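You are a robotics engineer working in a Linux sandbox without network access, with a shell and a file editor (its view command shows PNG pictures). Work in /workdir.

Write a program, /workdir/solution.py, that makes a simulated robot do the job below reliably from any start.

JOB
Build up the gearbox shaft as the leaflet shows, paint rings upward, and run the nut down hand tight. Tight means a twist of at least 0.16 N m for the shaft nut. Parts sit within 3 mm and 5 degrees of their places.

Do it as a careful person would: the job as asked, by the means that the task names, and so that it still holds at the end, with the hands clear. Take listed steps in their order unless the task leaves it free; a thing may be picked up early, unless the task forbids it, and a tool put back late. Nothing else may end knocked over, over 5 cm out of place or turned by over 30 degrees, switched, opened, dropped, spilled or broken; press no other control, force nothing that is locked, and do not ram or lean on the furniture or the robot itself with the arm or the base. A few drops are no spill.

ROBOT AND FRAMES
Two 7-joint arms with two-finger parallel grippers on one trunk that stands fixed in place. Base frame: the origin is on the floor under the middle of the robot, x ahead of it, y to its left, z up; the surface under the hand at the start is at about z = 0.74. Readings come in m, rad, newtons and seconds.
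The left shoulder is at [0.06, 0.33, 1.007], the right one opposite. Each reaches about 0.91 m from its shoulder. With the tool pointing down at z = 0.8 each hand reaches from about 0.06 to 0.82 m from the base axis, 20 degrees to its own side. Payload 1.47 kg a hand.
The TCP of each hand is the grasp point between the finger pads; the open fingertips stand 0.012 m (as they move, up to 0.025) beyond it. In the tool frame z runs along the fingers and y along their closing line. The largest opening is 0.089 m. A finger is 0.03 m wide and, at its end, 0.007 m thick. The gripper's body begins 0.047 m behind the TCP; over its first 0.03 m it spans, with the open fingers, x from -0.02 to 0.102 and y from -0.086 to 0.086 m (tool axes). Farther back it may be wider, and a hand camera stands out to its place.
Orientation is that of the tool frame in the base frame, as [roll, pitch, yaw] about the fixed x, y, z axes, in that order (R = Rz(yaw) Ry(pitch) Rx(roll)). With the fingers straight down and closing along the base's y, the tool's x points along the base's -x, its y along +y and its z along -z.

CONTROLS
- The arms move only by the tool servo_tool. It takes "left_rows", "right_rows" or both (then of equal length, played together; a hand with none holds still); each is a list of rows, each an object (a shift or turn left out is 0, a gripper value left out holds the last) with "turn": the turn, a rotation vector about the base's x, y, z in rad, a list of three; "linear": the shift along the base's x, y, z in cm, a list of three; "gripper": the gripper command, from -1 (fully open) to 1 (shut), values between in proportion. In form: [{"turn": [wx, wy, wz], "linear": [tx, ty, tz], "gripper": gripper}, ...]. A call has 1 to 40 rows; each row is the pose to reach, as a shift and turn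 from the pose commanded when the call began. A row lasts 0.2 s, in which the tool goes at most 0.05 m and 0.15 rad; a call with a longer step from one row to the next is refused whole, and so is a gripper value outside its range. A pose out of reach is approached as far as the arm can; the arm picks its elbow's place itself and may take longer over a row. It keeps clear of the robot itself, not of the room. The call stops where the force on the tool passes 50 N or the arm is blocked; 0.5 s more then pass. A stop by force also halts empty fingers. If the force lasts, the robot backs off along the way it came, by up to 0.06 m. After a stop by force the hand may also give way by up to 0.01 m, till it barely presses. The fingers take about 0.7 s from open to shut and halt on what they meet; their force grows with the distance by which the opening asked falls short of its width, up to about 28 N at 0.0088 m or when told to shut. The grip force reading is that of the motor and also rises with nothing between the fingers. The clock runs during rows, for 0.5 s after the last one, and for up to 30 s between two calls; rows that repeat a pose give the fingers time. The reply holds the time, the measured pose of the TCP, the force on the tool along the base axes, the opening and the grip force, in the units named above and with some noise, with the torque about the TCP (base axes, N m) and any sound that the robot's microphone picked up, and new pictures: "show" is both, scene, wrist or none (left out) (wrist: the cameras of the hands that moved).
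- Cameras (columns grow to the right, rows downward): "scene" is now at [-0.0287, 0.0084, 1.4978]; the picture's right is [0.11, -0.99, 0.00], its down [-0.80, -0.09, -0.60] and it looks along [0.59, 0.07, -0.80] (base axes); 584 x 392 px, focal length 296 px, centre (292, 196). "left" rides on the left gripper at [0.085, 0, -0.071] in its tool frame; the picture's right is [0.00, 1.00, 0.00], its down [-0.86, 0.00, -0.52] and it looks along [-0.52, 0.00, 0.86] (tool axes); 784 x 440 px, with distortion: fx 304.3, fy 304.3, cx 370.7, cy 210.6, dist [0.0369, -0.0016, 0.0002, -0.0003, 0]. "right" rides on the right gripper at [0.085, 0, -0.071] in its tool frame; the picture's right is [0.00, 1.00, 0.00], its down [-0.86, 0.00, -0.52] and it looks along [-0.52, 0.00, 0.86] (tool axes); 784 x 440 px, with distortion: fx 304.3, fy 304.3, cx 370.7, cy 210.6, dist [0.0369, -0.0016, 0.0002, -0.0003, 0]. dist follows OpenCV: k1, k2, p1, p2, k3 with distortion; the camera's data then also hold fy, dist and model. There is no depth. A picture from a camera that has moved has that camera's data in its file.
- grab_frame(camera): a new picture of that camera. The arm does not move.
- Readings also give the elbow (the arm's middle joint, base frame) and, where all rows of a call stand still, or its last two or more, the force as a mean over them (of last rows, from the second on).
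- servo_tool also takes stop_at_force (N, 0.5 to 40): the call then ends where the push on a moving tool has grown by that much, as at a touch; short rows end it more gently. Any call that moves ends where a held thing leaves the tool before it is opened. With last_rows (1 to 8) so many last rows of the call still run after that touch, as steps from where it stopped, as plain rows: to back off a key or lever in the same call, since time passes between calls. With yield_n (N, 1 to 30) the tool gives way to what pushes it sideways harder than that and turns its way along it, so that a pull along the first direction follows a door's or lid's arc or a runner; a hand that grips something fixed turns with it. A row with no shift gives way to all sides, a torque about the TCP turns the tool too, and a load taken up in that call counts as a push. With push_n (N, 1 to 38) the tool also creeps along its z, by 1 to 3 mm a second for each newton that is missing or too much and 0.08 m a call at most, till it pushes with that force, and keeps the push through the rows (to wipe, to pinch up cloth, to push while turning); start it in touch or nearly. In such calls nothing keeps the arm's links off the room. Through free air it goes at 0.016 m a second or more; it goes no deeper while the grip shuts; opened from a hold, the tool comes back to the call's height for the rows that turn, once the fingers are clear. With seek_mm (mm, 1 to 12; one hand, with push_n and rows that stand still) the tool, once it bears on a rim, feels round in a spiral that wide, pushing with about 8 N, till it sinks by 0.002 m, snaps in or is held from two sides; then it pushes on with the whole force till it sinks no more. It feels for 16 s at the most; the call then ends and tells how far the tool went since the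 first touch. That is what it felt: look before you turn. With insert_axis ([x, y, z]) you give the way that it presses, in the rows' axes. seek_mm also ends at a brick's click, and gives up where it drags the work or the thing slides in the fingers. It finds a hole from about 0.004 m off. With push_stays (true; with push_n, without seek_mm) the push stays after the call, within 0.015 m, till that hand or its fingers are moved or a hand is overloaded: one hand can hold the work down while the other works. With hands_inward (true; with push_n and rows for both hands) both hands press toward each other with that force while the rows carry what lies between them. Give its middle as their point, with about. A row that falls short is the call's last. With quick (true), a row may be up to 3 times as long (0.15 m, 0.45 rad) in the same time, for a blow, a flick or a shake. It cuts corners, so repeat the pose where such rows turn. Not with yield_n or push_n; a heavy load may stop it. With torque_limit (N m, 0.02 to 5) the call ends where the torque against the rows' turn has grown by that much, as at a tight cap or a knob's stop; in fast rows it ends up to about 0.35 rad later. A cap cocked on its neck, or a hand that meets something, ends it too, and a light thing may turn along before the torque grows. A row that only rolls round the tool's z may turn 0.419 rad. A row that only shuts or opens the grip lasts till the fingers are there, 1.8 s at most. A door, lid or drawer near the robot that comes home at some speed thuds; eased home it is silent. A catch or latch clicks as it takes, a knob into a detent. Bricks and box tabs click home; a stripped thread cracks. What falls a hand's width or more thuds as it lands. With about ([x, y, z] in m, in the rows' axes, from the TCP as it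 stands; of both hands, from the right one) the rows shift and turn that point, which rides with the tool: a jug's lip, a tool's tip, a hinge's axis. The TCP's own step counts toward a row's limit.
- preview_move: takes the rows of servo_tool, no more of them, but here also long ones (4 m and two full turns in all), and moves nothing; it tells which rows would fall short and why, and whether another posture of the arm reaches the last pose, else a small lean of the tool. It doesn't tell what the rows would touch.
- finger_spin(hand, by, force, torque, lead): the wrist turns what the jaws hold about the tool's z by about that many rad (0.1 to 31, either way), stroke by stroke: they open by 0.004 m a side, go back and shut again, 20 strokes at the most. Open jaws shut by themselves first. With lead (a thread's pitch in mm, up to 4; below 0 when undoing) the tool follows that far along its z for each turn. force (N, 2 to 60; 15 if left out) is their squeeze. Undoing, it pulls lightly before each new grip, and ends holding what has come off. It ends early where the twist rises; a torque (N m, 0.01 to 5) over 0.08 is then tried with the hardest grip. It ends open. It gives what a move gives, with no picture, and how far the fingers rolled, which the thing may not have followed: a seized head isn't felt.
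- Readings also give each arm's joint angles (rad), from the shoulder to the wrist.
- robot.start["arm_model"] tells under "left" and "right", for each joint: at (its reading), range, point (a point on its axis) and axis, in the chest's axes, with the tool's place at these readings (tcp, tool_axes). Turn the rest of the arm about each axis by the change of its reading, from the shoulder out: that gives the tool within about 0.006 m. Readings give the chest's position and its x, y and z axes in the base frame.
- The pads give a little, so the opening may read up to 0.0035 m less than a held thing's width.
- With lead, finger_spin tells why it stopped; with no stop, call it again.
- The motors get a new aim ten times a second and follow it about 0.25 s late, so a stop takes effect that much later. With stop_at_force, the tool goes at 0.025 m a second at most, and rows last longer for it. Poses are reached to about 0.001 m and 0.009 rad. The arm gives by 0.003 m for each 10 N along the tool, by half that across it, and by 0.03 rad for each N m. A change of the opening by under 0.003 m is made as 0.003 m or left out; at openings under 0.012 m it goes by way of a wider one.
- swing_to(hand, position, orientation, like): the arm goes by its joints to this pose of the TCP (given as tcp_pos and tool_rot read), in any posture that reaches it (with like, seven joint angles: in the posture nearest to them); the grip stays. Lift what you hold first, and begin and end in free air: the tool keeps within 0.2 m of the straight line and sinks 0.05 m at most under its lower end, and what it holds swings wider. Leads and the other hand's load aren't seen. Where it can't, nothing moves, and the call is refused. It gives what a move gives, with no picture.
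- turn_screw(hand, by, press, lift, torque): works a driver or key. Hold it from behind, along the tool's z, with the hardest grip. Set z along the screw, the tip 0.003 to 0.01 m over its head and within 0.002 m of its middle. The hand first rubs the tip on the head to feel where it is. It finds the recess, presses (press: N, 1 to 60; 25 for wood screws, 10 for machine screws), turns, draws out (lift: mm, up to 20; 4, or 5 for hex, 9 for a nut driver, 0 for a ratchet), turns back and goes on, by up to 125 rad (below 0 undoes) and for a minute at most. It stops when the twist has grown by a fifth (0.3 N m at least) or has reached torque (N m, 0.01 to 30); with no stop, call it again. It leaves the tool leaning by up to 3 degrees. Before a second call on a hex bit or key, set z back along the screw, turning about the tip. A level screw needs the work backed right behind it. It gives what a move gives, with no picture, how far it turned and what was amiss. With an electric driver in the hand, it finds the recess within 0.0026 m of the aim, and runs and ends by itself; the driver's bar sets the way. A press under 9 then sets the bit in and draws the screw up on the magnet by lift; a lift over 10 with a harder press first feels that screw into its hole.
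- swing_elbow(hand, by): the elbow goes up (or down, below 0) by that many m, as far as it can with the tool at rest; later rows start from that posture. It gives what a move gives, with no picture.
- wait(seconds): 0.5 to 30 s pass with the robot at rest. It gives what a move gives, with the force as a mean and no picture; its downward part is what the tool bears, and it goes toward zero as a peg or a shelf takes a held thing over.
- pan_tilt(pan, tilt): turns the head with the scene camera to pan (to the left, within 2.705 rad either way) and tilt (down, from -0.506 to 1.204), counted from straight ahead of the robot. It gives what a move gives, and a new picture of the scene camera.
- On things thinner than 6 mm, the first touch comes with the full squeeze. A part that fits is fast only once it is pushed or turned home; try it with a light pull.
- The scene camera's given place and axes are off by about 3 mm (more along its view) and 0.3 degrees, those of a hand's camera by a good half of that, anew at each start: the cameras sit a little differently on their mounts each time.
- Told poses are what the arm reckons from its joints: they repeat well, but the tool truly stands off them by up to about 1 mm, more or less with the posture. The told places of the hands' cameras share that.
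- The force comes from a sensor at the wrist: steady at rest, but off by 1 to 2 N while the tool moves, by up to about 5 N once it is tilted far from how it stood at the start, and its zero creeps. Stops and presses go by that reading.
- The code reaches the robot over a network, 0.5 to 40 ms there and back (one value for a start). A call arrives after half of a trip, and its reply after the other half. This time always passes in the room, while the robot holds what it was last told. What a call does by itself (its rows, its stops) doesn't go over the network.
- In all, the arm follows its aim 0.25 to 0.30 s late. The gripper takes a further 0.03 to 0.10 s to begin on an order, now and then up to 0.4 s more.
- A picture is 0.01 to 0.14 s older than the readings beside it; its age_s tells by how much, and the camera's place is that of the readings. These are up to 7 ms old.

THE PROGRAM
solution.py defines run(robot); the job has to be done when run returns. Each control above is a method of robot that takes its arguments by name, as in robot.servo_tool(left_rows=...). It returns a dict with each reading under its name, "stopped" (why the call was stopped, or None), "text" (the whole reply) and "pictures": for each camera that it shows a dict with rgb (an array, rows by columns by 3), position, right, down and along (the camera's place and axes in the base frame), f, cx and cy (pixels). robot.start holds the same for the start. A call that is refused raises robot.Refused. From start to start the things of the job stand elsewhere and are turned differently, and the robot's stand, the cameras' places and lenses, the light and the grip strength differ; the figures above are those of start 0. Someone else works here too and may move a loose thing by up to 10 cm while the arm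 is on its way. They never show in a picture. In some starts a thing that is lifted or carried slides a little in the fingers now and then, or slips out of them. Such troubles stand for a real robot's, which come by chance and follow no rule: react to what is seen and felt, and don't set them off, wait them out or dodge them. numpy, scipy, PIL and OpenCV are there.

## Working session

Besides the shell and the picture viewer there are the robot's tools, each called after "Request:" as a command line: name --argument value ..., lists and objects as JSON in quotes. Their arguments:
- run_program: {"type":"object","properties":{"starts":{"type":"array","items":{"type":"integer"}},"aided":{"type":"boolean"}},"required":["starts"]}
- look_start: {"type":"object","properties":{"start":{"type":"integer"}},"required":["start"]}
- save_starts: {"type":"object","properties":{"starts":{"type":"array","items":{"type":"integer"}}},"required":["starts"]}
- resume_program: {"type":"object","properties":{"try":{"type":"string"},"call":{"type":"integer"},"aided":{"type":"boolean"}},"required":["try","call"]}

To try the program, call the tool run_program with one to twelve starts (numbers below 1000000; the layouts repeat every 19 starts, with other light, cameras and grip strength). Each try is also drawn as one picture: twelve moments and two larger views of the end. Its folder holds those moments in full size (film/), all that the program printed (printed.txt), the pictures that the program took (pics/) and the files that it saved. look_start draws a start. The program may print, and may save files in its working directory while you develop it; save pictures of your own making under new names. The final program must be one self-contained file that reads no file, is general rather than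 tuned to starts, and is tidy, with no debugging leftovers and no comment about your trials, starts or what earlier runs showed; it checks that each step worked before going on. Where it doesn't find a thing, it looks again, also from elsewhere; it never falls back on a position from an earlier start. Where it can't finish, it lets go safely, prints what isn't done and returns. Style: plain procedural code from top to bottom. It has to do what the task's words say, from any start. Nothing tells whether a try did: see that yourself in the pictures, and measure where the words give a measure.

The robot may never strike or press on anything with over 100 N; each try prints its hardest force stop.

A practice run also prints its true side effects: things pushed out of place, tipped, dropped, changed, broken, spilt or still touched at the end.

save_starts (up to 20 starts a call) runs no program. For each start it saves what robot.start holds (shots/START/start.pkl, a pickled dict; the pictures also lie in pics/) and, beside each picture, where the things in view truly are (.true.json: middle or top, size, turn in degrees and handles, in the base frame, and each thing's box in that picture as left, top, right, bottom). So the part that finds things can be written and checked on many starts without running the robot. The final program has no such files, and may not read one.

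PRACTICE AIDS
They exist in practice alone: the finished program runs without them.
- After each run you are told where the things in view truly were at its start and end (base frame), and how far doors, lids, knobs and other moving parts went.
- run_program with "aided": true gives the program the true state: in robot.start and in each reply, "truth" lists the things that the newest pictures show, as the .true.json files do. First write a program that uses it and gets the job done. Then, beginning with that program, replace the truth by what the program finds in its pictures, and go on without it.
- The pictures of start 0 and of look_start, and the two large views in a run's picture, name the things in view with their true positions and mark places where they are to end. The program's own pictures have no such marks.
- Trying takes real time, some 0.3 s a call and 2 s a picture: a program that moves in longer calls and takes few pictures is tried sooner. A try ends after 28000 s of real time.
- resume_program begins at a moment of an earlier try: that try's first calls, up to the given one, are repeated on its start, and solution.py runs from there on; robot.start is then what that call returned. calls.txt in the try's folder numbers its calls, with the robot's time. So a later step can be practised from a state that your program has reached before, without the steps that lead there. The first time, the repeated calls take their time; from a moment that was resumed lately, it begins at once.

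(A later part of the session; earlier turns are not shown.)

```bash
cd /workdir && wc -l src/*.py && cat src/a_head.py && cat src/e_job.py
```

```text
  150 src/a_head.py
  306 src/b_motion.py
  269 src/c_vision.py
  294 src/d_find.py
  570 src/e_job.py
 1589 total
"""Builds up the gearbox output shaft and runs its nut down hand tight."""
from contextlib import suppress
from itertools import product
from types import SimpleNamespace

import cv2
import numpy as np
from scipy import ndimage
from scipy.optimize import least_squares
from scipy.spatial.transform import Rotation

MM = 0.001
TABLE = 0.74
UP = np.array([0.0, 0.0, 1.0])
HANDS = {"left": 1, "right": -1}
FULL_OPEN = 0.089
CAMERA = np.array([0.085, 0.0, -0.071])
LEAN = 0.75
LEANS = np.linspace(-0.9, LEAN, 12)
BENCH_FRONT = -0.24
BENCH_HUE = np.array([1.275, 1.0, 0.7])
SHAFT_TOP = 0.231
OVER_TIP = 0.243
THREAD = 0.214
THREAD_START = 0.2235
HIGH = TABLE + 0.30
PARKED = (0.36, 0.75, 1.10, 0.6, 0.0)
REST_HEIGHT = 0.012
HOVER = 0.07
CARRY = 0.046
PAD = 0.0158
ON_EDGE = 1.53
GEAR_HUB = 0.0053
WIDE_BORE = 0.02
WOUND = 0.4
PITCH = 2.0
HAND_TIGHT = 0.3
PROBES = [(0, 0), (1.5, 0), (-1.5, 0), (0, 1.5), (0, -1.5), (3, 0), (-3, 0), (4.5, 0), (-4.5, 0), (6.5, 0), (-6.5, 0)]
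ALL_ROUND = np.arange(0.5, 5.8, 0.4)
SURVEY = [(-0.12, 0.36), (0.12, 0.36), (0.12, 0.11), (-0.12, 0.11)]
FARTHER = [(0.0, 0.1), (-0.1, 0.55), (0.15, 0.55), (0.32, 0.35)]

# Each search for a missing part: the camera's distance, the hand's first twist, and the least match worth a look.
SEARCHES = [(0.33, 0.5, 0.35), (0.27, 2.1, 0.2), (0.3, 3.7, 0.2)]

# Ranges of redness, yellowness and lightness, as colour_maps() measures them.
COLOURS = {
    "wood": ((-0.12, 0.12), (0.16, 0.55), (3.2, 5.2)),
    "dark": ((-0.08, 0.10), (-0.14, 0.12), (0.0, 4.8)),
    "steel": ((-0.08, 0.06), (-0.08, 0.11), (4.3, 6.0)),
    "metal": ((-0.08, 0.10), (-0.08, 0.10), (0.0, 6.0)),
    "white": ((-0.06, 0.06), (-0.06, 0.10), (5.1, 6.0)),
    "paper": ((-0.12, 0.06), (-0.04, 0.18), (4.8, 6.0)),
    "cream": ((-0.20, -0.04), (0.11, 0.38), (5.1, 6.0)),
    "sallow": ((-0.70, -0.09), (0.15, 1.70), (3.8, 6.0)),
    "copper": ((0.02, 0.30), (0.57, 1.10), (3.7, 5.4)),
    "brass": ((-0.70, -0.12), (0.55, 1.70), (4.0, 5.6)),
    "nut": ((-0.60, -0.20), (0.45, 1.10), (4.2, 6.0)),
    "yellow": ((-1.10, -0.30), (0.60, 2.00), (5.0, 6.0)),
    "red": ((0.40, 1.40), (-0.05, 0.30), (3.8, 5.2)),
    "green": ((-1.60, -0.45), (0.20, 0.90), (4.5, 5.6)),
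    "blue": ((-0.45, 0.02), (-0.90, -0.25), (4.3, 5.5)),
    "plate": ((-0.45, 0.05), (-0.80, -0.15), (3.2, 5.0)),
}


class Trouble(Exception):
    """A step did not work out."""


class Slipped(Trouble):
    """The held part left the fingers."""


class Hopeless(Exception):
    """Trying again will not help."""


def part_kind(name, radius, height, bore, grip, bands, rims, levels=(0.0,), skin="metal", wheel=None):
    """Sizes come in mm. grip is the height of the fingers' lowest point over the part's underside.

    bands are circles (colour, radius, height) and rims are sharp edges (radius, height).
    levels are the heights over the table at which such a part may lie, and skin is its colour all round.
    A gear's wheel gives the heights between which it has its teeth; its first band is its paint ring.
    """
    low, high = wheel or (0, height)
    return SimpleNamespace(name=name, radius=radius * MM, height=height * MM, bore=bore * MM, grip=grip * MM,
                           bands=[(colour, r * MM, z * MM) for colour, r, z in bands], rims=np.array(rims) * MM,
                           levels=levels, skin=skin, is_gear=bool(wheel),
                           waist=(high + low) / 2 * MM, half=(high - low) / 2 * MM)


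def loose(kind, at, axis=UP, trust=100.0):
    """A loose part, with the middle of its underside at that point. A doubted one needs views from several sides."""
    return SimpleNamespace(kind=kind, at=at, axis=axis, angle=0.0, trust=trust, sightings=[], doubted=True)


def middle_of(thing):
    """The middle of the part's widest portion."""
    return thing.at + thing.kind.waist * thing.axis


def lies_flat(thing):
    return thing.axis[2] == 1


def resting_height(kind, upness):
    """How high the part's middle lies over a flat surface when its axis has that upward component."""
    rim = kind.radius * np.sqrt(np.clip(1 - upness ** 2, 0, 1)) + kind.half * abs(upness)
    return np.maximum(rim, np.maximum(kind.waist * upness, (kind.waist - kind.height) * upness))


WASHER = part_kind("thrust washer", 24, 4, 12.8, -3.5,
                   [("copper", 21, 4), ("copper", 16, 4), ("wood", 3, 4)],
                   [(13.1, 4), (23.9, 4)], (REST_HEIGHT, 0.0), skin="copper")
NEEDLES = part_kind("needle bearing", 16, 28, 12.8, 12,
                    [("cream", 14.4, 28)], [(12.7, 28), (16, 28)], skin="sallow")
RED = part_kind("red gear", 41.5, 28, 16.3, 3,
                [("red", 34.3, 15)], [(16.2, 27.5), (21.8, 28), (36.4, 15)], wheel=(0, 15))
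RING = part_kind("synchro ring", 27, 8, 22.3, 1.2,
                 [("brass", 24, 8), ("wood", 10, 0)], [(22.25, 8), (25.3, 8)], skin="sallow")
HUB = part_kind("synchro hub", 26.5, 12, 12.8, 2,
                [("dark", 23, 12), ("dark", 19, 12), ("dark", 15.5, 12)], [(13, 12), (26, 12)])
SLEEVE = part_kind("shift sleeve", 32, 24, 27.1, 2,
                   [("dark", 29.6, 24)], [(27.1, 24), (31.9, 24), (27.1, 0), (31.9, 0)])
YELLOW = part_kind("yellow gear", 36.5, 28, 16.3, 8,
                   [("yellow", 28.3, 23)], [(16.9, 28), (31.25, 23)], wheel=(11, 23))
GREEN = part_kind("green gear", 32, 19, 11.3, 2,
                  [("green", 21, 14)], [(11.2, 19), (16, 19), (23.9, 14)], wheel=(0, 14))
SPACER = part_kind("spacer tube", 15.5, 16, 11.3, 2.5,
                   [("steel", 13.5, 16)], [(11.2, 16), (15.4, 16)])
BLUE = part_kind("blue gear", 29, 19, 11.3, 2,
                 [("blue", 21, 14)], [(11.3, 19), (16.2, 19), (24.1, 14)], wheel=(0, 14))
BEARING = part_kind("ball bearing", 23.5, 14, 10.3, 2,
                    [("steel", 21.4, 14), ("dark", 16.7, 14), ("steel", 12.2, 14)],
                    [(10.25, 13.5), (13.75, 14), (19.6, 14), (23.3, 14)])
WHITE = part_kind("white gear", 26.5, 19, 10.3, 2,
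                  [("white", 20.4, 14), ("steel", 14.5, 19)], [(10.25, 18.5), (22.6, 14)], wheel=(0, 14))
LOCK = part_kind("lock washer", 17, 4, 8.3, -3.5,
                 [("dark", 14.5, 4), ("dark", 11, 4), ("wood", 3, 4)], [(7.3, 4), (17, 4)], (REST_HEIGHT, 0.0))
NUT = part_kind("shaft nut", 13.5, 14, 8.1, 3,
                [("nut", 11, 14)], [(8.1, 14)], skin="sallow")
KINDS = [WASHER, NEEDLES, RED, RING, HUB, SLEEVE, YELLOW, GREEN, SPACER, BLUE, BEARING, WHITE, LOCK, NUT]
SHAFT_FOOT = part_kind("shaft", 36, 19, 0, 0, [("plate", 47, 12), ("dark", 32, 19)], [(36, 19), (36, 8)])

# The leaflet's order: each part, the height at which its close fit begins, and that of its seat, in mm.
STEPS = [(WASHER, 122, 46), (NEEDLES, 122, 50), (RED, 78, 50), (RING, 78, 70), (HUB, 122, 78),
         (SLEEVE, 90, 70), (RING, 94, 90), (NEEDLES, 122, 90), (YELLOW, 118, 90), (WASHER, 122, 118),
         (GREEN, 176, 122), (SPACER, 176, 141), (BLUE, 176, 157), (BEARING, 207, 176), (WHITE, 207, 190),
         (LOCK, 231, 209), (NUT, 231, 214)]


# ---------------------------------------------------------------- gripping

def finger_corner(lean, width):
    """How far the fingers' lowest corner lies ahead of the TCP."""
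    return fingertip(width) * np.sin(lean) - PAD * np.cos(lean)


def lean_for(kind):
    """The nut is held from straight above; for the rest the hand leans, to pass beside the shaft."""
    return 0.0 if kind is NUT else LEAN


def grip_pose(kind, at, yaw):
    """The pose that holds a part of that kind, for fitting, with the middle of its underside at that point."""
    width, lean = 2 * kind.radius, lean_for(kind)
    ahead = max(finger_corner(lean, width), 0.002) if lean else 0.0
    return np.r_[at - ahead * heading(yaw) + (kind.grip + finger_drop(lean, width)) * UP, yaw, lean]


def open_width(kind):
    return min(2 * kind.radius + 0.014, FULL_OPEN)


def set_grip(job, arm, width):
    follow(job, arm, [arm.pose] * 4, width)


def axis_in_hand(thing, axes):
    """The thing's axis in a tool frame with those axes. Any part but a gear may have either face on top."""
    axis = thing.axis @ axes
    return axis if thing.kind.is_gear or axis[2] < 0 else -axis


def grasp(job, arm, thing):
    """Shut the fingers on the thing; if they don't meet its width, open them again. Returns whether they hold it."""
    kind, axes = thing.kind, tool_axes(arm.pose)
    axis = axis_in_hand(thing, axes)
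    set_grip(job, arm, 0.0)
    state(job, arm, "gripped")
    tcp = np.r_[arm.pose[:2], reading(job, arm, "tcp_pos")[2]]
    arm.span = kind.height if abs(axis[1]) > 0.7 else 2 * kind.radius
    if -0.0037 < opening(job, arm) - arm.span < (0.0015 if lies_flat(thing) and kind is not NUT else 0.005):
        arm.load, arm.hold = kind, np.array([(middle_of(thing) - tcp) @ axes, axis])
    else:
        set_grip(job, arm, open_width(kind))
    return bool(arm.load)


def note_release(job, arm):
    """Note that the held part has left the fingers, and where."""
    job.last_seen = np.r_[held_at(job, arm)[:2], TABLE]
    job.on_shaft, arm.load = np.linalg.norm(job.last_seen - job.shaft) < arm.load.bore, None


def check_hold(job, arm):
    kind = arm.load
    if "left the tool" in (job.reply["stopped"] or "") or opening(job, arm) < arm.span / 2:
        log("SLIP", kind.name, (held_at(job, arm) - job.shaft) / MM, job.reply["clock"], job.reply["text"][-60:].split("\n")[-1])
        note_release(job, arm)
        raise Slipped(f"the {kind.name} slipped out of the fingers")


def held_at(job, arm):
    """Where the held part's lowest point is, under its middle, by the arm's readings."""
    middle, axis = arm.hold @ tool_axes(arm.pose).T
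    return reading(job, arm, "tcp_pos") + middle - resting_height(arm.load, axis[2].round(2)) * UP


def can_work_at(arm, pose):
    return is_easy(arm, pose) and is_easy(arm, shifted(pose, HOVER * UP))


def grips(job, thing):
    """The ways (arm, pose) to take the thing as it is held for fitting, the best first."""
    kind, posts, rated = thing.kind, obstacles(job, thing), []
    yaws = thing.angle + np.arange(0.5, 6) * np.pi / 3 if kind is NUT else np.arange(36) * np.pi / 18
    for arm, yaw in product(fitting_arms(job, kind), yaws):
        pose = grip_pose(kind, thing.at, yaw)
        if lies_flat(thing) and can_work_at(arm, pose):
            room = clearance(empty_hand(arm, pose, kind), posts)
            reach, _, _, twist, _ = to_polar(arm, pose)
            if room > 0.003:
                turn = abs(twist - (np.pi if kind is NUT else 0.7))
                rated.append((turn + 6 * reach - 250 * min(room, 0.012), arm, pose))
    return [(arm, pose) for _, arm, pose in sorted(rated, key=lambda way: way[0])]


def empty_hand(arm, pose, kind):
    """Balls that fill the arm when its hand is open for such a part."""
    return arm_balls(SimpleNamespace(shoulder=arm.shoulder, load=None), pose, open_width(kind))


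def laying(axis):
    """The lean for laying down a part with that axis in the tool frame, and how far from upright that leaves it.

    One that the hand can't bring nearly upright is stood on its edge, or else laid on its face.
    """
    if abs(axis[1]) > 0.7:
        return 0.0, ON_EDGE
    upright = np.arctan2(-axis[0], -axis[2])
    for tilt, leeway in ((0.0, 0.5), (ON_EDGE, 0.08), (np.pi, np.pi)):
        lean = np.clip(upright - np.sign(upright) * tilt, LEANS[0], LEANS[-1])
        if abs(abs(upright - lean) - tilt) < leeway:
            return lean, abs(upright - lean)


def turning_holds(thing, yaw):
    """Poses with that yaw that hold the thing, rated by their bite and by how nearly upright they can lay it."""
    kind, middle = thing.kind, middle_of(thing)
    for lean in LEANS:
        axes = tool_axes([0, 0, 0, yaw, lean])
        axis = axis_in_hand(thing, axes)
        last_lean, tilt = laying(axis)
        heights = ((lean, middle[2] - TABLE - MM), (last_lean, resting_height(kind, np.cos(tilt)) + MM))
        line, askew = np.linspace(-1, 1, 9) * kind.half, min(abs(axis[1]), np.hypot(axis[0], axis[2]))
        for aside, shy in product((0.0, -0.005, 0.005, -0.01, 0.01), (0.0, 0.003, 0.006, 0.01)) if askew < 0.33 else ():
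            depth = min(0.012, *((z + aside * np.sin(a) - PAD * abs(np.sin(a))) / np.cos(a) for a, z in heights)) - shy
            bite = np.minimum(depth - line * axis[2], PAD - abs(aside + line * axis[0])).clip(0, 0.006)
            if bite.max() > 0.002:
                tcp = middle - axes @ [aside, 0, fingertip(2 * kind.radius) - depth]
                yield 200 * (bite.max() + bite.mean()) - 4 * tilt - 7 * askew, np.r_[tcp, yaw, lean]


def turning_grips(job, thing):
    """The ways (arm, pose) to take the thing so as to lay it down anew, the best first."""
    yaws = np.arctan2(thing.axis[1], thing.axis[0]) + np.arange(24) * np.pi / 12
    holds = [hold for yaw in yaws for hold in turning_holds(thing, yaw)]
    rated = []
    for arm, (merit, pose) in product(job.arms, holds):
        reach, _, _, twist, lean = to_polar(arm, pose)
        rated.append((2 * reach + abs(lean) - 0.8 * lean * np.cos(twist) - merit, arm, pose))
    posts, ways = obstacles(job, thing), {}
    for _, arm, pose in sorted(rated, key=lambda way: way[0]):
        if len(ways) < 15 and (arm.name, *pose[3:]) not in ways and can_work_at(arm, pose):
            balls = empty_hand(arm, pose, thing.kind)
            if (balls[:, 2] - balls[:, 3]).min() > TABLE + MM and clearance(balls, posts) > MM:
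                ways[(arm.name, *pose[3:])] = arm, pose
    return list(ways.values())


def pick(job, thing, ways):
    """Take the thing in the first of those ways that the arm can follow. Returns that arm, or None."""
    kind = thing.kind
    for arm, pose in ways[:15]:
        if travel(job, arm, shifted(pose, HOVER * UP), open_width(kind), onward=[pose]):
            break
    else:
        return None
    log("hover", arm.name, to_polar(arm, pose), (pose[:3] - job.shaft) / MM)
    if not thing.doubted:
        thing.doubted = True
        if not lies_as_noted(look(job, arm), thing):
            raise Trouble(f"the {kind.name} may have moved")
    if (slide(job, arm, shifted(pose, 0.035 * UP), stop_at_force=8)
            or slide(job, arm, pose, 0.003, rest=1, stop_at_force=5)):
        height = reading(job, arm, "tcp_pos")[2] - pose[2]
        log("TOUCH", height / MM)
        slide(job, arm, shifted(pose, (HOVER if height > 0.003 else height + 0.001) * UP))
        if height > 0.003:
            raise Trouble(f"something is in the way at the {kind.name}")
    if not grasp(job, arm, thing):
        slide(job, arm, shifted(pose, HOVER * UP))
        raise Trouble(f"the fingers missed the {kind.name}")
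    forget(job, thing)
    if REST_HEIGHT in kind.levels and thing.axis[2] > 0.9 and thing.at[2] > TABLE + REST_HEIGHT / 2:
        job.rests.append(thing.at)
    follow(job, arm, [shifted(arm.pose, part * CARRY * UP) for part in (0.08, 0.2, 0.4, 0.7, 1)])
< truncated lines 327-387 >
...with. Returns the arm.

    Where it lies askew or hemmed in, it or a neighbour is laid down anew instead.
    """
    arm = pick(job, thing, grips(job, thing))
    if arm:
        return arm
    for other in sorted(job.things, key=lambda other: (other is not thing, gap(thing, other))):
        if other is thing or (gap(thing, other) < 0.03 and inspect(job, other)):
            arm = pick(job, other, turning_grips(job, other))
            if arm:
                put_down(job, arm)
                raise Trouble(f"the {other.kind.name} had to be laid down anew")
    forget(job, thing)
    job.passed_over.append(middle_of(thing))
    raise Trouble(f"what looks like the {thing.kind.name} is out of reach")


# ---------------------------------------------------------------- fitting

def over_shaft(job, arm, kind):
    """The poses that hold such a part just over the shaft's tip, the nearest first."""
    twists = (np.pi,) if kind is NUT else (0.5, 0.9, 5.7, 5.3)
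    poses = [grip_pose(kind, job.shaft + OVER_TIP * UP, yaw_at(arm, job.shaft, twist))
             for twist in sorted(twists, key=lambda twist: abs(twist - to_polar(arm, arm.pose)[3]) > 2.6)]
    return [pose for pose in poses if is_easy(arm, pose)]


def fitting_arms(job, kind):
    return [arm for arm in job.arms if over_shaft(job, arm, kind)]


def exposure(arm, poses, posts):
    """How much of the way the held part spends high up or over other things."""
    points = np.array(poses)[:, :3]
    aside = np.linalg.norm(points[:, None, :2] - posts[:, :2], axis=2) - posts[:, 2] - arm.load.radius
    return np.sum(3 * (points[:, 2] - TABLE - 0.03) + (0.5 - aside.min(1) / 0.02).clip(0, 1))


def low_routes(job, arm, goal):
    """Ways to goal that keep low over the table and rise only beside the shaft, the safest first."""
    start, end = to_polar(arm, arm.pose), to_polar(arm, goal)
    low, ways = shifted(goal, (CARRY - OVER_TIP) * UP), []
    for shift in np.vstack([distance * circle(12) for distance in (0.09, 0.115, 0.15, 0.2)]):
        foot = shifted(low, shift)
        aside = unit(np.cross(UP, (foot - arm.pose)[:3]))
        riser = np.r_[to_polar(arm, foot)[:3], end[3:]]
        for bend in (0, 0.04, -0.04, 0.08, -0.08, 0.15, -0.15):
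            bow = np.r_[to_polar(arm, shifted((arm.pose + foot) / 2, bend * aside))[:3], (start + end)[3:] / 2]
            ways.append(sweep(arm, [start, bow, riser, np.r_[riser[:2], end[2:]], end]))
    posts = obstacles(job)
    return sorted(ways, key=lambda poses: exposure(arm, poses, posts))


def go_to_shaft(job, arm, kind):
    for goal in over_shaft(job, arm, kind):
        if travel(job, arm, goal, ways=low_routes(job, arm, goal) if arm.load else ()):
            return
    raise Trouble("there is no way to the shaft")


def feel(job, arm, middle, way, play):
    """Move the held part sideways till its bore touches the shaft. Returns how far from middle that is."""
    start = (arm.pose - middle)[:3] @ way
    near = max(start, play - 0.002)
    steps = np.r_[np.arange(near, start, -0.004)[::-1], np.arange(near, play + 0.007, 0.0006)]
    touched = follow(job, arm, [shifted(middle, step * way) for step in steps], stop_at_force=2.5)
    check_hold(job, arm)
    if not touched:
        raise Trouble(f"the shaft is not inside the {arm.load.name}")
    return (reading(job, arm, "tcp_pos") - middle[:3]) @ way


def centre(job, arm):
    """Centre the held part round the thread by touch, and learn from that where the shaft is."""
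    play, sound = arm.load.bore - 0.0076, True
    for way in (heading(arm.pose[3]), heading(arm.pose[3] + np.pi / 2)):
        middle = arm.pose
        ahead = feel(job, arm, middle, way, play)
        behind = feel(job, arm, middle, -way, 2 * play - ahead)
        sound = sound and abs((ahead + behind) / 2 - play) < 0.001
        log("  centre", round((ahead - behind) / 2 / MM, 2), "play", round(((ahead + behind) / 2 - play) / MM, 2))
        slide(job, arm, shifted(middle, (ahead - behind) / 2 * way), 0.006)
    log("  felt shaft", arm.name, (held_at(job, arm) - job.shaft)[:2] / MM)
    if sound:
        job.felt.append(held_at(job, arm)[:2])
        job.shaft[:2] = np.median(job.felt, axis=0)


def is_caught(job, arm):
    """Whether the held part, eased off what it landed on, meets the shaft on both sides."""
    middle, stops = np.r_[arm.pose[:2], reading(job, arm, "tcp_pos")[2] + MM, arm.pose[3:]], []
    slide(job, arm, middle)
    for aside in (0.005, -0.005):
        goal = shifted(middle, aside * heading(middle[3] + np.pi / 2))
        stops.append(slide(job, arm, goal, 0.0005, stop_at_force=2.5))
        state(job, arm, f"caught {(reading(job, arm, 'tcp_pos') - middle[:3]) / MM}")
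        check_hold(job, arm)
        slide(job, arm, middle)
    return all(stops)


def slip_over_tip(job, arm):
    """Lower the held part over the shaft's tip; where it lands on the tip, try a little to each side.

    The nut sinks so little that a slide in the fingers can hide it.
    """
    over = arm.pose
    for ahead, aside in PROBES:
        slide(job, arm, shifted(over, MM * (ahead * heading(over[3]) + aside * heading(over[3] + np.pi / 2))))
        if lower(job, arm, THREAD, 0.002, 4) < SHAFT_TOP - 0.005 or (arm.load is NUT and is_caught(job, arm)):
            return
        slide(job, arm, shifted(arm.pose, 0.008 * UP))
    raise Trouble(f"the {arm.load.name} does not go over the shaft's tip")


def lead_down(job, arm, gate, seat):
    """Lead the held part from the thread down to its seat. Returns whether it was felt to land there."""
    kind = arm.load
    if kind is not LOCK:
        centre(job, arm)
    if gate < THREAD - 0.01:
        lower(job, arm, gate + 0.004, 0.005, 5)
    if kind is BEARING:
        lower(job, arm, gate - 0.008, 0.0015, 10)
        return False
    for force in (5, 8, 10):
        height = lower(job, arm, seat - 0.005, 0.002, force)
        if height < seat + 0.007:
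            break
    spy(job, arm, "down")
    return abs(height - seat) < 0.0015


def on_top(job, kind, yaw, lean, width):
    """The pose in which the fingers, astride the shaft, would touch such a part if it lay at table height."""
    ahead = max(finger_corner(lean, width), 0.0) * heading(yaw)
    return np.r_[job.shaft - ahead + (kind.height + finger_drop(lean, width)) * UP, yaw, lean]


def touch_top(job, arm, kind, seat, width):
    """Press lightly on a part on the shaft, with the fingers that far apart. Returns its underside's height."""
    base = on_top(job, kind, arm.pose[3], lean_for(kind), width)
    height = arm.pose[2] - grip_pose(kind, job.shaft, 0)[2]
    slide(job, arm, shifted(base, (height + 0.006) * UP), 0.008, width=open_width(kind))
    set_grip(job, arm, width)
    for step, force in ((0.002, 5), (0.001, 15)):
        slide(job, arm, shifted(base, (seat - 0.006) * UP), step, rest=1, stop_at_force=force)
        height = reading(job, arm, "tcp_pos")[2] - base[2]
        state(job, arm, f"PRESS {height / MM:.1f}")
        if height < seat + 0.0012 or width < 2 * kind.bore:
            break
    slide(job, arm, shifted(base, (max(height, seat) + 0.005) * UP), 0.005)
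    set_grip(job, arm, open_width(kind))
    return height


def felt_height(job, arm, kind, seat):
    """How high a part that was let go sits on the shaft. A wide ring that hangs askew is met only near the shaft."""
    height = touch_top(job, arm, kind, seat, 0.035) if kind.bore > WIDE_BORE else seat
    return height if height > seat + 0.002 else touch_top(job, arm, kind, seat, 2 * kind.bore + 0.003)


def press_bearing_home(job, seat):
    """Push the bearing down its tight seat from straight above. Returns its underside's height."""
    width = 0.03
    for arm in nearest_first(job, job.shaft):
        base = on_top(job, BEARING, yaw_at(arm, job.shaft, 0.9), 0.0, width)
        over = shifted(base, (OVER_TIP - BEARING.height) * UP)
        if travel(job, arm, over, width):
            break
    else:
        raise Hopeless("no hand gets over the shaft")
    for turn in (0, 1.2, 0, 1.2, 0):
        over[3] = base[3] + arm.side * turn
        slide(job, arm, over, rest=3, width=width)
        slide(job, arm, np.r_[base[:3] + (seat - 0.006) * UP, over[3:]], 0.002, rest=1, stop_at_force=5)
        height = reading(job, arm, "tcp_pos")[2] - base[2]
        state(job, arm, f"PRESS 05 {height / MM:.1f}")
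        for force in (18, 28, 38, 38):
            if reading(job, arm, "tcp_pos")[2] - base[2] > seat + 0.0012:
                job.reply = job.robot.servo_tool(**{f"{arm.name}_rows": [{}] * 15}, push_n=force, yield_n=1.5)
                take_stock(job, arm)
                state(job, arm, f"PRESS {force} {(arm.pose[2] - base[2]) / MM:.1f}")
        slide(job, arm, np.r_[arm.pose[:2], over[2], arm.pose[3:]], 0.008)
        if height < seat + 0.002:
            break
    return height


def take_up_again(job, arm, kind, height):
    """Grip a part that hangs on the shaft at that height."""
    at, width = job.shaft + height * UP, FULL_OPEN if kind.bore > WIDE_BORE else open_width(kind)
    set_grip(job, arm, width)
    slide(job, arm, grip_pose(kind, at, arm.pose[3]), 0.003, stop_at_force=5)
    if not grasp(job, arm, loose(kind, at)):
        raise Trouble(f"the fingers missed the {kind.name} on the shaft")


def back_off(job, arm):
    """Leave the shaft: a leaning, empty hand draws back, any other goes up over the tip."""
    if arm.load:
        lower(job, arm, OVER_TIP, 0.005, 20)
    elif arm.pose[4] < LEAN / 2:
        slide(job, arm, shifted(arm.pose, 0.03 * UP), 0.008)
    else:
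        slide(job, arm, shifted(arm.pose, 0.012 * UP), 0.006)
        slide(job, arm, shifted(arm.pose, 0.03 * UP - 0.09 * heading(arm.pose[3])), 0.025)


def seat_part(job, arm, kind, gate, seat):
    """Bring a part that is held over the shaft, or hangs on it, toward its seat. Returns its underside's height."""
    height, lowest = OVER_TIP if arm.load else felt_height(job, arm, kind, seat), 0.0
    for _ in range(4):
        if height < (gate - 0.002 if kind is BEARING else seat + 0.002):
            break
        landed = False
        try:
            if arm.load:
                slip_over_tip(job, arm)
                landed, lowest = lead_down(job, arm, gate, seat), seat
            else:
                take_up_again(job, arm, kind, max(height - 0.012, seat + 0.0035) if kind.bore > WIDE_BORE else height)
                lower(job, arm, THREAD, 0.005, 20)
                lead_down(job, arm, gate, seat)
        except Slipped as trouble:
            print(trouble)
        let_go(job, arm, kind)
        if kind is BEARING:
            return gate
        height = seat if landed else max(lowest, felt_height(job, arm, kind, seat))
    return height


def spin(job, arm, by):
    """Turn the nut with the fingers. Returns whether it has come tight."""
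    job.reply = job.robot.finger_spin(hand=arm.name, by=by, force=15, torque=HAND_TIGHT, lead=PITCH)
    take_stock(job, arm)
    state(job, arm, f"spin {(arm.pose[2] - grip_pose(NUT, job.shaft, 0)[2]) / MM:.1f}")
    if arm.load:
        note_release(job, arm)
    return "torque asked for" in (job.reply["stopped"] or "")


def run_nut_down(job, arm, seat):
    """Set the nut on the thread and spin it till it stays tight. Returns the height at which it sits."""
    if arm.load:
        slip_over_tip(job, arm)
        if np.linalg.norm(held_at(job, arm) - job.shaft - THREAD_START * UP) > 0.0025:
            let_go(job, arm, NUT)
    if not arm.load:
        height = felt_height(job, arm, NUT, seat)
        if height < seat - 0.0025:
            return height
        take_up_again(job, arm, NUT, height)
    spy(job, arm, "down")
    for _ in range(6):
        if spin(job, arm, 25) and spin(job, arm, 1):
            return felt_height(job, arm, NUT, seat)
    raise Hopeless("the shaft nut does not come tight")


def fit(job, arm, kind, gate, seat):
    """Bring the part to its seat and make sure that it is there. An empty hand feels whether it fell over the shaft."""
    go_to_shaft(job, arm, kind)
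    spy(job, arm, "over")
    try:
        height = run_nut_down(job, arm, seat) if kind is NUT else seat_part(job, arm, kind, gate, seat)
    finally:
        back_off(job, arm)
    if kind is BEARING:
        height = press_bearing_home(job, seat)
    if height < seat - 0.0025:
        job.on_shaft = False
        raise Trouble(f"the {kind.name} is not on the shaft")
    if height > seat + 0.0025:
        raise Hopeless(f"the {kind.name} does not go down to its seat")


# ---------------------------------------------------------------- the job

def do_step(job, kind, gate, seat):
    """Fit the next part, wherever it gets to on the way."""
    searches, job.on_shaft = list(SEARCHES), False
    for _ in range(25):
        try:
            for arm in job.arms:
                if arm.load:
                    put_down(job, arm)
                if winding(job, arm) > WOUND:
                    park(job, arm)
            if not job.on_shaft:
                thing = locate(job, kind) or search(job, kind, *searches[0])
                if thing:
                    return fit(job, fetch(job, thing), kind, gate, seat)
                searches.pop(0)
            return fit(job, fitting_arms(job, kind)[0], kind, gate, seat)
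        except (Trouble, job.robot.Refused) as trouble:
            print(trouble)
        if not searches:
            raise Hopeless(f"the {kind.name} is nowhere within reach")
    raise Hopeless(f"the {kind.name} could not be fitted")


def withdraw(job, arm):
    """Lay down what the hand holds and take it clear of the work."""
    if arm.load:
        put_down(job, arm)
    park(job, arm)


def succeeds(job, action, *details):
    """Whether the action works out in three attempts."""
    for _ in range(3):
        try:
            action(job, *details)
            return True
        except (Trouble, job.robot.Refused) as trouble:
            print(trouble)
    return False


def run(robot):
    arms = [SimpleNamespace(name=name, side=side, shoulder=np.array([0.06, 0.33 * side, 1.007]), load=None, gains=1.0)
            for name, side in HANDS.items()]
    job = SimpleNamespace(robot=robot, reply=robot.start, arms=arms, mounts={name: np.zeros(6) for name in HANDS},
                          todo=[kind for kind, _, _ in STEPS], things=[], rests=[], felt=[], passed_over=[])
    if not succeeds(job, find_fixtures):
        print("nothing is fitted")
        return
    try:
        if not succeeds(job, survey):
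            raise Hopeless("the bench could not be looked over")
        for kind, gate, seat in STEPS:
            do_step(job, kind, gate * MM, seat * MM)
            job.todo.pop(0)
        print("the shaft is built up and its nut is tight")
    except Hopeless as trouble:
        print(f"{trouble}; not fitted: " + ", ".join(kind.name for kind in job.todo))
    for arm in arms:
        succeeds(job, withdraw, arm)
```

```bash
cd /workdir && sed -n 172,240p src/e_job.py && cat dev/x8.py && cat dev/d.py && cat dev/ed.py && cat mk.sh final.sh && cat dev/overlay.py && cat dev/l.sh
```

```text
def lower(job, arm, height, step, force):
    """Lower the held part's underside to that height over the table. Returns the height that it got to."""
    z = reading(job, arm, "tcp_pos")[2] + TABLE + height - held_at(job, arm)[2]
    slide(job, arm, np.r_[arm.pose[:2], z, arm.pose[3:]], step, stop_at_force=force)
    check_hold(job, arm)
    state(job, arm, f"lower {height / MM:.0f}: {(held_at(job, arm)[2] - TABLE) / MM:.1f}")
    return held_at(job, arm)[2] - TABLE


def let_go(job, arm, kind):
    slide(job, arm, np.r_[arm.pose[:2], reading(job, arm, "tcp_pos")[2], arm.pose[3:]], rest=3, width=open_width(kind))
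    if arm.load:
        note_release(job, arm)


def is_handy(job, thing):
    """Whether there are several ways to take the thing for fitting, or else to turn it a quarter nearer to upright."""
    if lies_flat(thing):
        return len(grips(job, thing)) > 2
    tilts = [laying(axis_in_hand(thing, tool_axes(pose)))[1] for _, pose in turning_grips(job, thing)]
    return sum(tilt < np.arccos(thing.axis[2]) - 1.3 for tilt in tilts) > 2


def resting_places(job, arm):
    """Poses that lay the held part on a new, free spot where it is easy to take, each with the part as it will lie."""
    kind, posts, (lean, tilt) = arm.load, obstacles(job), laying(arm.hold[1])
    spots = [job.shaft + [x, y, 0] for x in np.arange(-0.16, 0.13, 0.04) for y in np.arange(-0.48, 0.49, 0.04)]
    spots = [spot for spot in spots if np.linalg.norm(spot[:2] - arm.pose[:2]) > 0.075]
    present = to_polar(arm, arm.pose)[3]
    twists = sorted(ALL_ROUND[:-1], key=lambda twist: 0.2 * abs(twist - present) - lean * np.cos(twist))
    for spot, twist in product(sorted(spots, key=lambda spot: np.linalg.norm(spot - arm.pose[:3])), twists[:5]):
        pose = np.r_[spot, yaw_at(arm, spot, twist), lean]
        pose = shifted(pose, resting_height(kind, np.cos(tilt)) * UP - tool_axes(pose) @ arm.hold[0])
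        if (clearance(np.array([[*spot, kind.radius]]), posts) > 0.025 and can_work_at(arm, pose)
                and clearance(empty_hand(arm, pose, kind), posts) > 0.006):
            axis = tool_axes(pose) @ arm.hold[1]
            axis = unit(axis * (UP if abs(axis[2]) > 0.3 else 1 - UP))
            thing = loose(kind, spot + resting_height(kind, axis[2]) * UP - kind.waist * axis, axis, 0.0)
            if is_handy(job, thing):
                yield pose, thing


def put_down(job, arm):
    for pose, thing in resting_places(job, arm):
        if travel(job, arm, shifted(pose, CARRY * UP), onward=[pose]):
            log("put", to_polar(arm, pose), (thing.at - job.shaft) / MM, thing.axis)
            lower(job, arm, 0.012, 0.005, 8)
            lower(job, arm, -0.005, 0.002, 4)
            let_go(job, arm, thing.kind)
            job.things.append(thing)
            slide(job, arm, shifted(pose, HOVER * UP))
            return
    raise Trouble(f"there is no room to lay the {arm.load.name} down")


def fetch(job, thing):
    """Lift the thing in the grip that it is fitted with. Returns the arm.

    Where it lies askew or hemmed in, it or a neighbour is laid down anew instead.
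    """
    arm = pick(job, thing, grips(job, thing))
    if arm:
        return arm
    for other in sorted(job.things, key=lambda other: (other is not thing, gap(thing, other))):
        if other is thing or (gap(thing, other) < 0.03 and inspect(job, other)):
            arm = pick(job, other, turning_grips(job, other))
            if arm:
# practice: lets parts fall while they are round the shaft
_RNG = np.random.default_rng(int(time.time()))
REPS, LAST = (8, 1), 0
def where(job, arm, kind, seat):
    for cam in (arm.name, 'scene'):
        r = job.robot.grab_frame(camera=cam)
        T = [t for t in r.get('truth') or [] if _NAME.get(t['name']) is kind and np.linalg.norm(t['centre'][:2] - job.shaft[:2]) < .04 and t['centre'][2] > TABLE + seat]
        if T:
            e = (np.array(T[0]['centre']) - job.shaft - (seat + kind.height / 2) * UP) / MM
            return f"a{e @ heading(arm.pose[3]):.0f} s{e @ heading(arm.pose[3] + np.pi / 2):.0f} z{e[2]:.0f} t{T[0]['tilt']}"
    return '?'
def spy(*a): pass
_seat = seat_part
def seat_part(job, arm, kind, gate, seat):
    if not arm.load or kind is LOCK: return _seat(job, arm, kind, gate, seat)
    h = None
    for rep in range(REPS[kind.bore < WIDE_BORE]):
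        try:
            if arm.load: slip_over_tip(job, arm); centre(job, arm)
            else:
                take_up_again(job, arm, kind, seat + 0.0035 * (gate - seat < .005)); lower(job, arm, THREAD, .005, 20)
            slide(job, arm, shifted(arm.pose, (kind.bore - .0085) * _RNG.uniform(0, 1) * heading(_RNG.uniform(0, 7)) + _RNG.uniform(0, .012) * UP), .004)
        except Slipped: pass
        let_go(job, arm, kind)
        log('DROP', kind.name, seat / MM, where(job, arm, kind, seat), 'call', job.robot.n)
        for _ in range(3):
            try: h = _seat(job, arm, kind, gate, seat); break
            except Trouble as t:
                log('TROUBLE', t, where(job, arm, kind, seat)); back_off(job, arm); go_to_shaft(job, arm, kind); h = 1
        log('RESULT', round((h - seat) / MM, 1), where(job, arm, kind, seat))
        if abs(h - seat) > .0025: break
    return h or _seat(job, arm, kind, gate, seat)
_do1 = do_step
def do_step(job, *a):
    if len(job.todo) <= LAST: raise Hopeless('cut')
    _do1(job, *a)
def print(*a):
    log('PRINT', *a)
    if 'fitted' in str(a[0]) or 'built' in str(a[0]): _print(str(a[0])[:70])
import sys,re,glob
for f in sorted(glob.glob(f'runs/{sys.argv[1]}*/log.txt')):
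    print(f);out=None
    for l in open(f):
        l=l.strip()
        if l.startswith('DROP'): out=[re.sub(r'DROP \w+ | call|\.0','',l)]
        elif out is not None:
            m=re.match(r'(PRESS|gripped|lower \d+:) ?([\d.]*) ?t .* w ([\d.]+)',l)
            if m and m[1]=='PRESS': out.append(f'P{float(m[2]):.0f}')
            elif m and m[1]=='gripped': out.append(f'g{float(m[3])*1000:.1f}')
            elif l.startswith(('TROUBLE','SLIP')): out.append(l[:20]+l[-18:])
            elif l.startswith('RESULT'): print(' ',*out,'=>',l[7:]);out=None
def sub(f,a,b):
    s=open(f).read();assert s.count(a)==1,(f,a,s.count(a));open(f,'w').write(s.replace(a,b))
def fn(f,name,new):
    s=open(f).read();a=s.index('def '+name+'(');b=s.find('\n\n\n',a);b=len(s)-1 if b<0 else b
    open(f,'w').write(s[:a]+new.strip('\n')+s[b:] if new else s[:a]+s[b+3:])
A,B,C,D,E=['src/'+n+'.py' for n in ('a_head','b_motion','c_vision','d_find','e_job')]
#!/bin/bash
cd /workdir; cat src/*.py dev/overlay.py "$@" > solution.py; python3 -m py_compile solution.py && wc -l solution.py
#!/bin/bash
cd /workdir; cat src/*.py | grep -v -E '^\s+(log|state|spy)\(' > solution.py; python3 -m py_compile solution.py && wc -l solution.py


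# ---- development overlay
import pickle, time
np.set_printoptions(precision=2, suppress=True, linewidth=200)
_L = open('log.txt', 'w')
_NAME = {'thrust washer':WASHER,'needle bearing':NEEDLES,'red-ringed gear':RED,'synchro hub':HUB,'brass synchro ring':RING,'green-ringed gear':GREEN,'ball bearing':BEARING,'white-ringed gear':WHITE,'shaft nut':NUT,'shift sleeve':SLEEVE,'yellow-ringed gear':YELLOW,'spacer tube':SPACER,'blue-ringed gear':BLUE,'dark lock washer':LOCK}
def log(*a): _print(*a, file=_L, flush=True)
def _notes(r):
    keys=('clock','left_','right_','chest','head pan','left joints allow','right joints allow','pictures')
    return [l[:400] for l in r['text'].split('\n') if l and not l.startswith(keys) and "row's line" not in l]
def state(job, arm, tag):
    r = job.reply; h = arm.name
    log('  ', tag, 't', r['clock'], 'e', (reading(job, arm, 'tcp_pos') - arm.pose[:3]) / MM, 'F', r[h+'_wrist_force'], 'w', r[h+'_grip_width'], 'j3', r[h+'_joint angles'][2], 'STOP' if r['stopped'] else '', _notes(r) or '')
def spy(job, arm, tag):
    if 'truth' not in job.robot.start or not arm.load: return
    at = held_at(job, arm)
    for cam in (arm.name, 'scene'):
        r = job.robot.servo_tool(**{arm.name + '_rows': [{}]}, show='wrist' if cam != 'scene' else cam)
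        T = [t for t in r.get('truth') or [] if _NAME.get(t['name']) is arm.load and np.linalg.norm(t['centre'] - at) < .05]
        if T: return log('   spy', tag, 'off', (np.array(T[0]['centre']) - at - arm.load.height / 2 * UP) / MM, 'tilt', T[0]['tilt'], (np.array(T[0]['foot_top_z']) - TABLE) / MM)
_survey = survey
def survey(job):
    _survey(job)
    log('shaft', job.shaft / MM, 'mounts', job.mounts['left'] / MM, job.mounts['right'] / MM, 'things', len(job.things), 't', job.reply['clock'])
    T = job.robot.start.get('truth')
    if T:
        E = np.array([min((t.at[:2] - x['centre'][:2] for x in T), key=np.linalg.norm) / MM for t in job.things if t.kind is not NUT])
        ok = np.linalg.norm(E, axis=1) < 8
        log('survey err', E[ok].mean(0), E[ok].std(0), ok.sum(), len(ok))
_do_step = do_step
def do_step(job, kind, gate, seat):
    log('STEP', kind.name, seat / MM, 't', job.reply['clock'], 'real', round(time.time() - _T0), 'call', job.robot.n)
    _save(job)
    _do_step(job, kind, gate, seat)
_print = print
def print(*a, **k):
    _print(*a, **k)
    if 'file' not in k: log('PRINT', *a)
_T0 = time.time()
class _Count:
    def __init__(self, robot): self.r, self.n, self.start, self.Refused = robot, 0, robot.start, robot.Refused
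    def __getattr__(self, name):
        def call(**k):
            self.n += 1
            r = getattr(self.r, name)(**k)
            if name == 'grab_frame': self.truth = r.get('truth')
            return r
        return call
def _save(job):
    d = {k: v for k, v in vars(job).items() if k not in ('robot', 'reply', 'things')}
    d['todo'] = len(job.todo)
    d['things'] = [dict(vars(t), kind=t.kind.name, sightings=[]) for t in job.things]
    pickle.dump(d, open(f'job{job.robot.n}.pkl', 'wb'))
def _load(robot, f):
    job = SimpleNamespace(**pickle.load(open(f, 'rb')), robot=_Count(robot), reply=robot.start)
    job.things = [SimpleNamespace(**dict(t, kind=[k for k in KINDS if k.name == t['kind']][0])) for t in job.things]
    job.todo = [k for k, _, _ in STEPS[-job.todo:]]
    return job
_run = run
def run(robot): _run(_Count(robot))
#!/bin/bash
# l.sh run from to maxchars
awk -v a="$2" -v b="$3" '$0~a{on=1} on&&$0~b{exit} on' runs/$1/log.txt | grep -v -E 'unw|centre' | sed -E 's/ t [0-9.]+ e .* w ([0-9.]+) j3 [-0-9.]+/ w\1/; s/\[.fingers rolled.*//; s/ +/ /g' | tr '\n' ';' | cut -c1-${4:-1500}; echo
```

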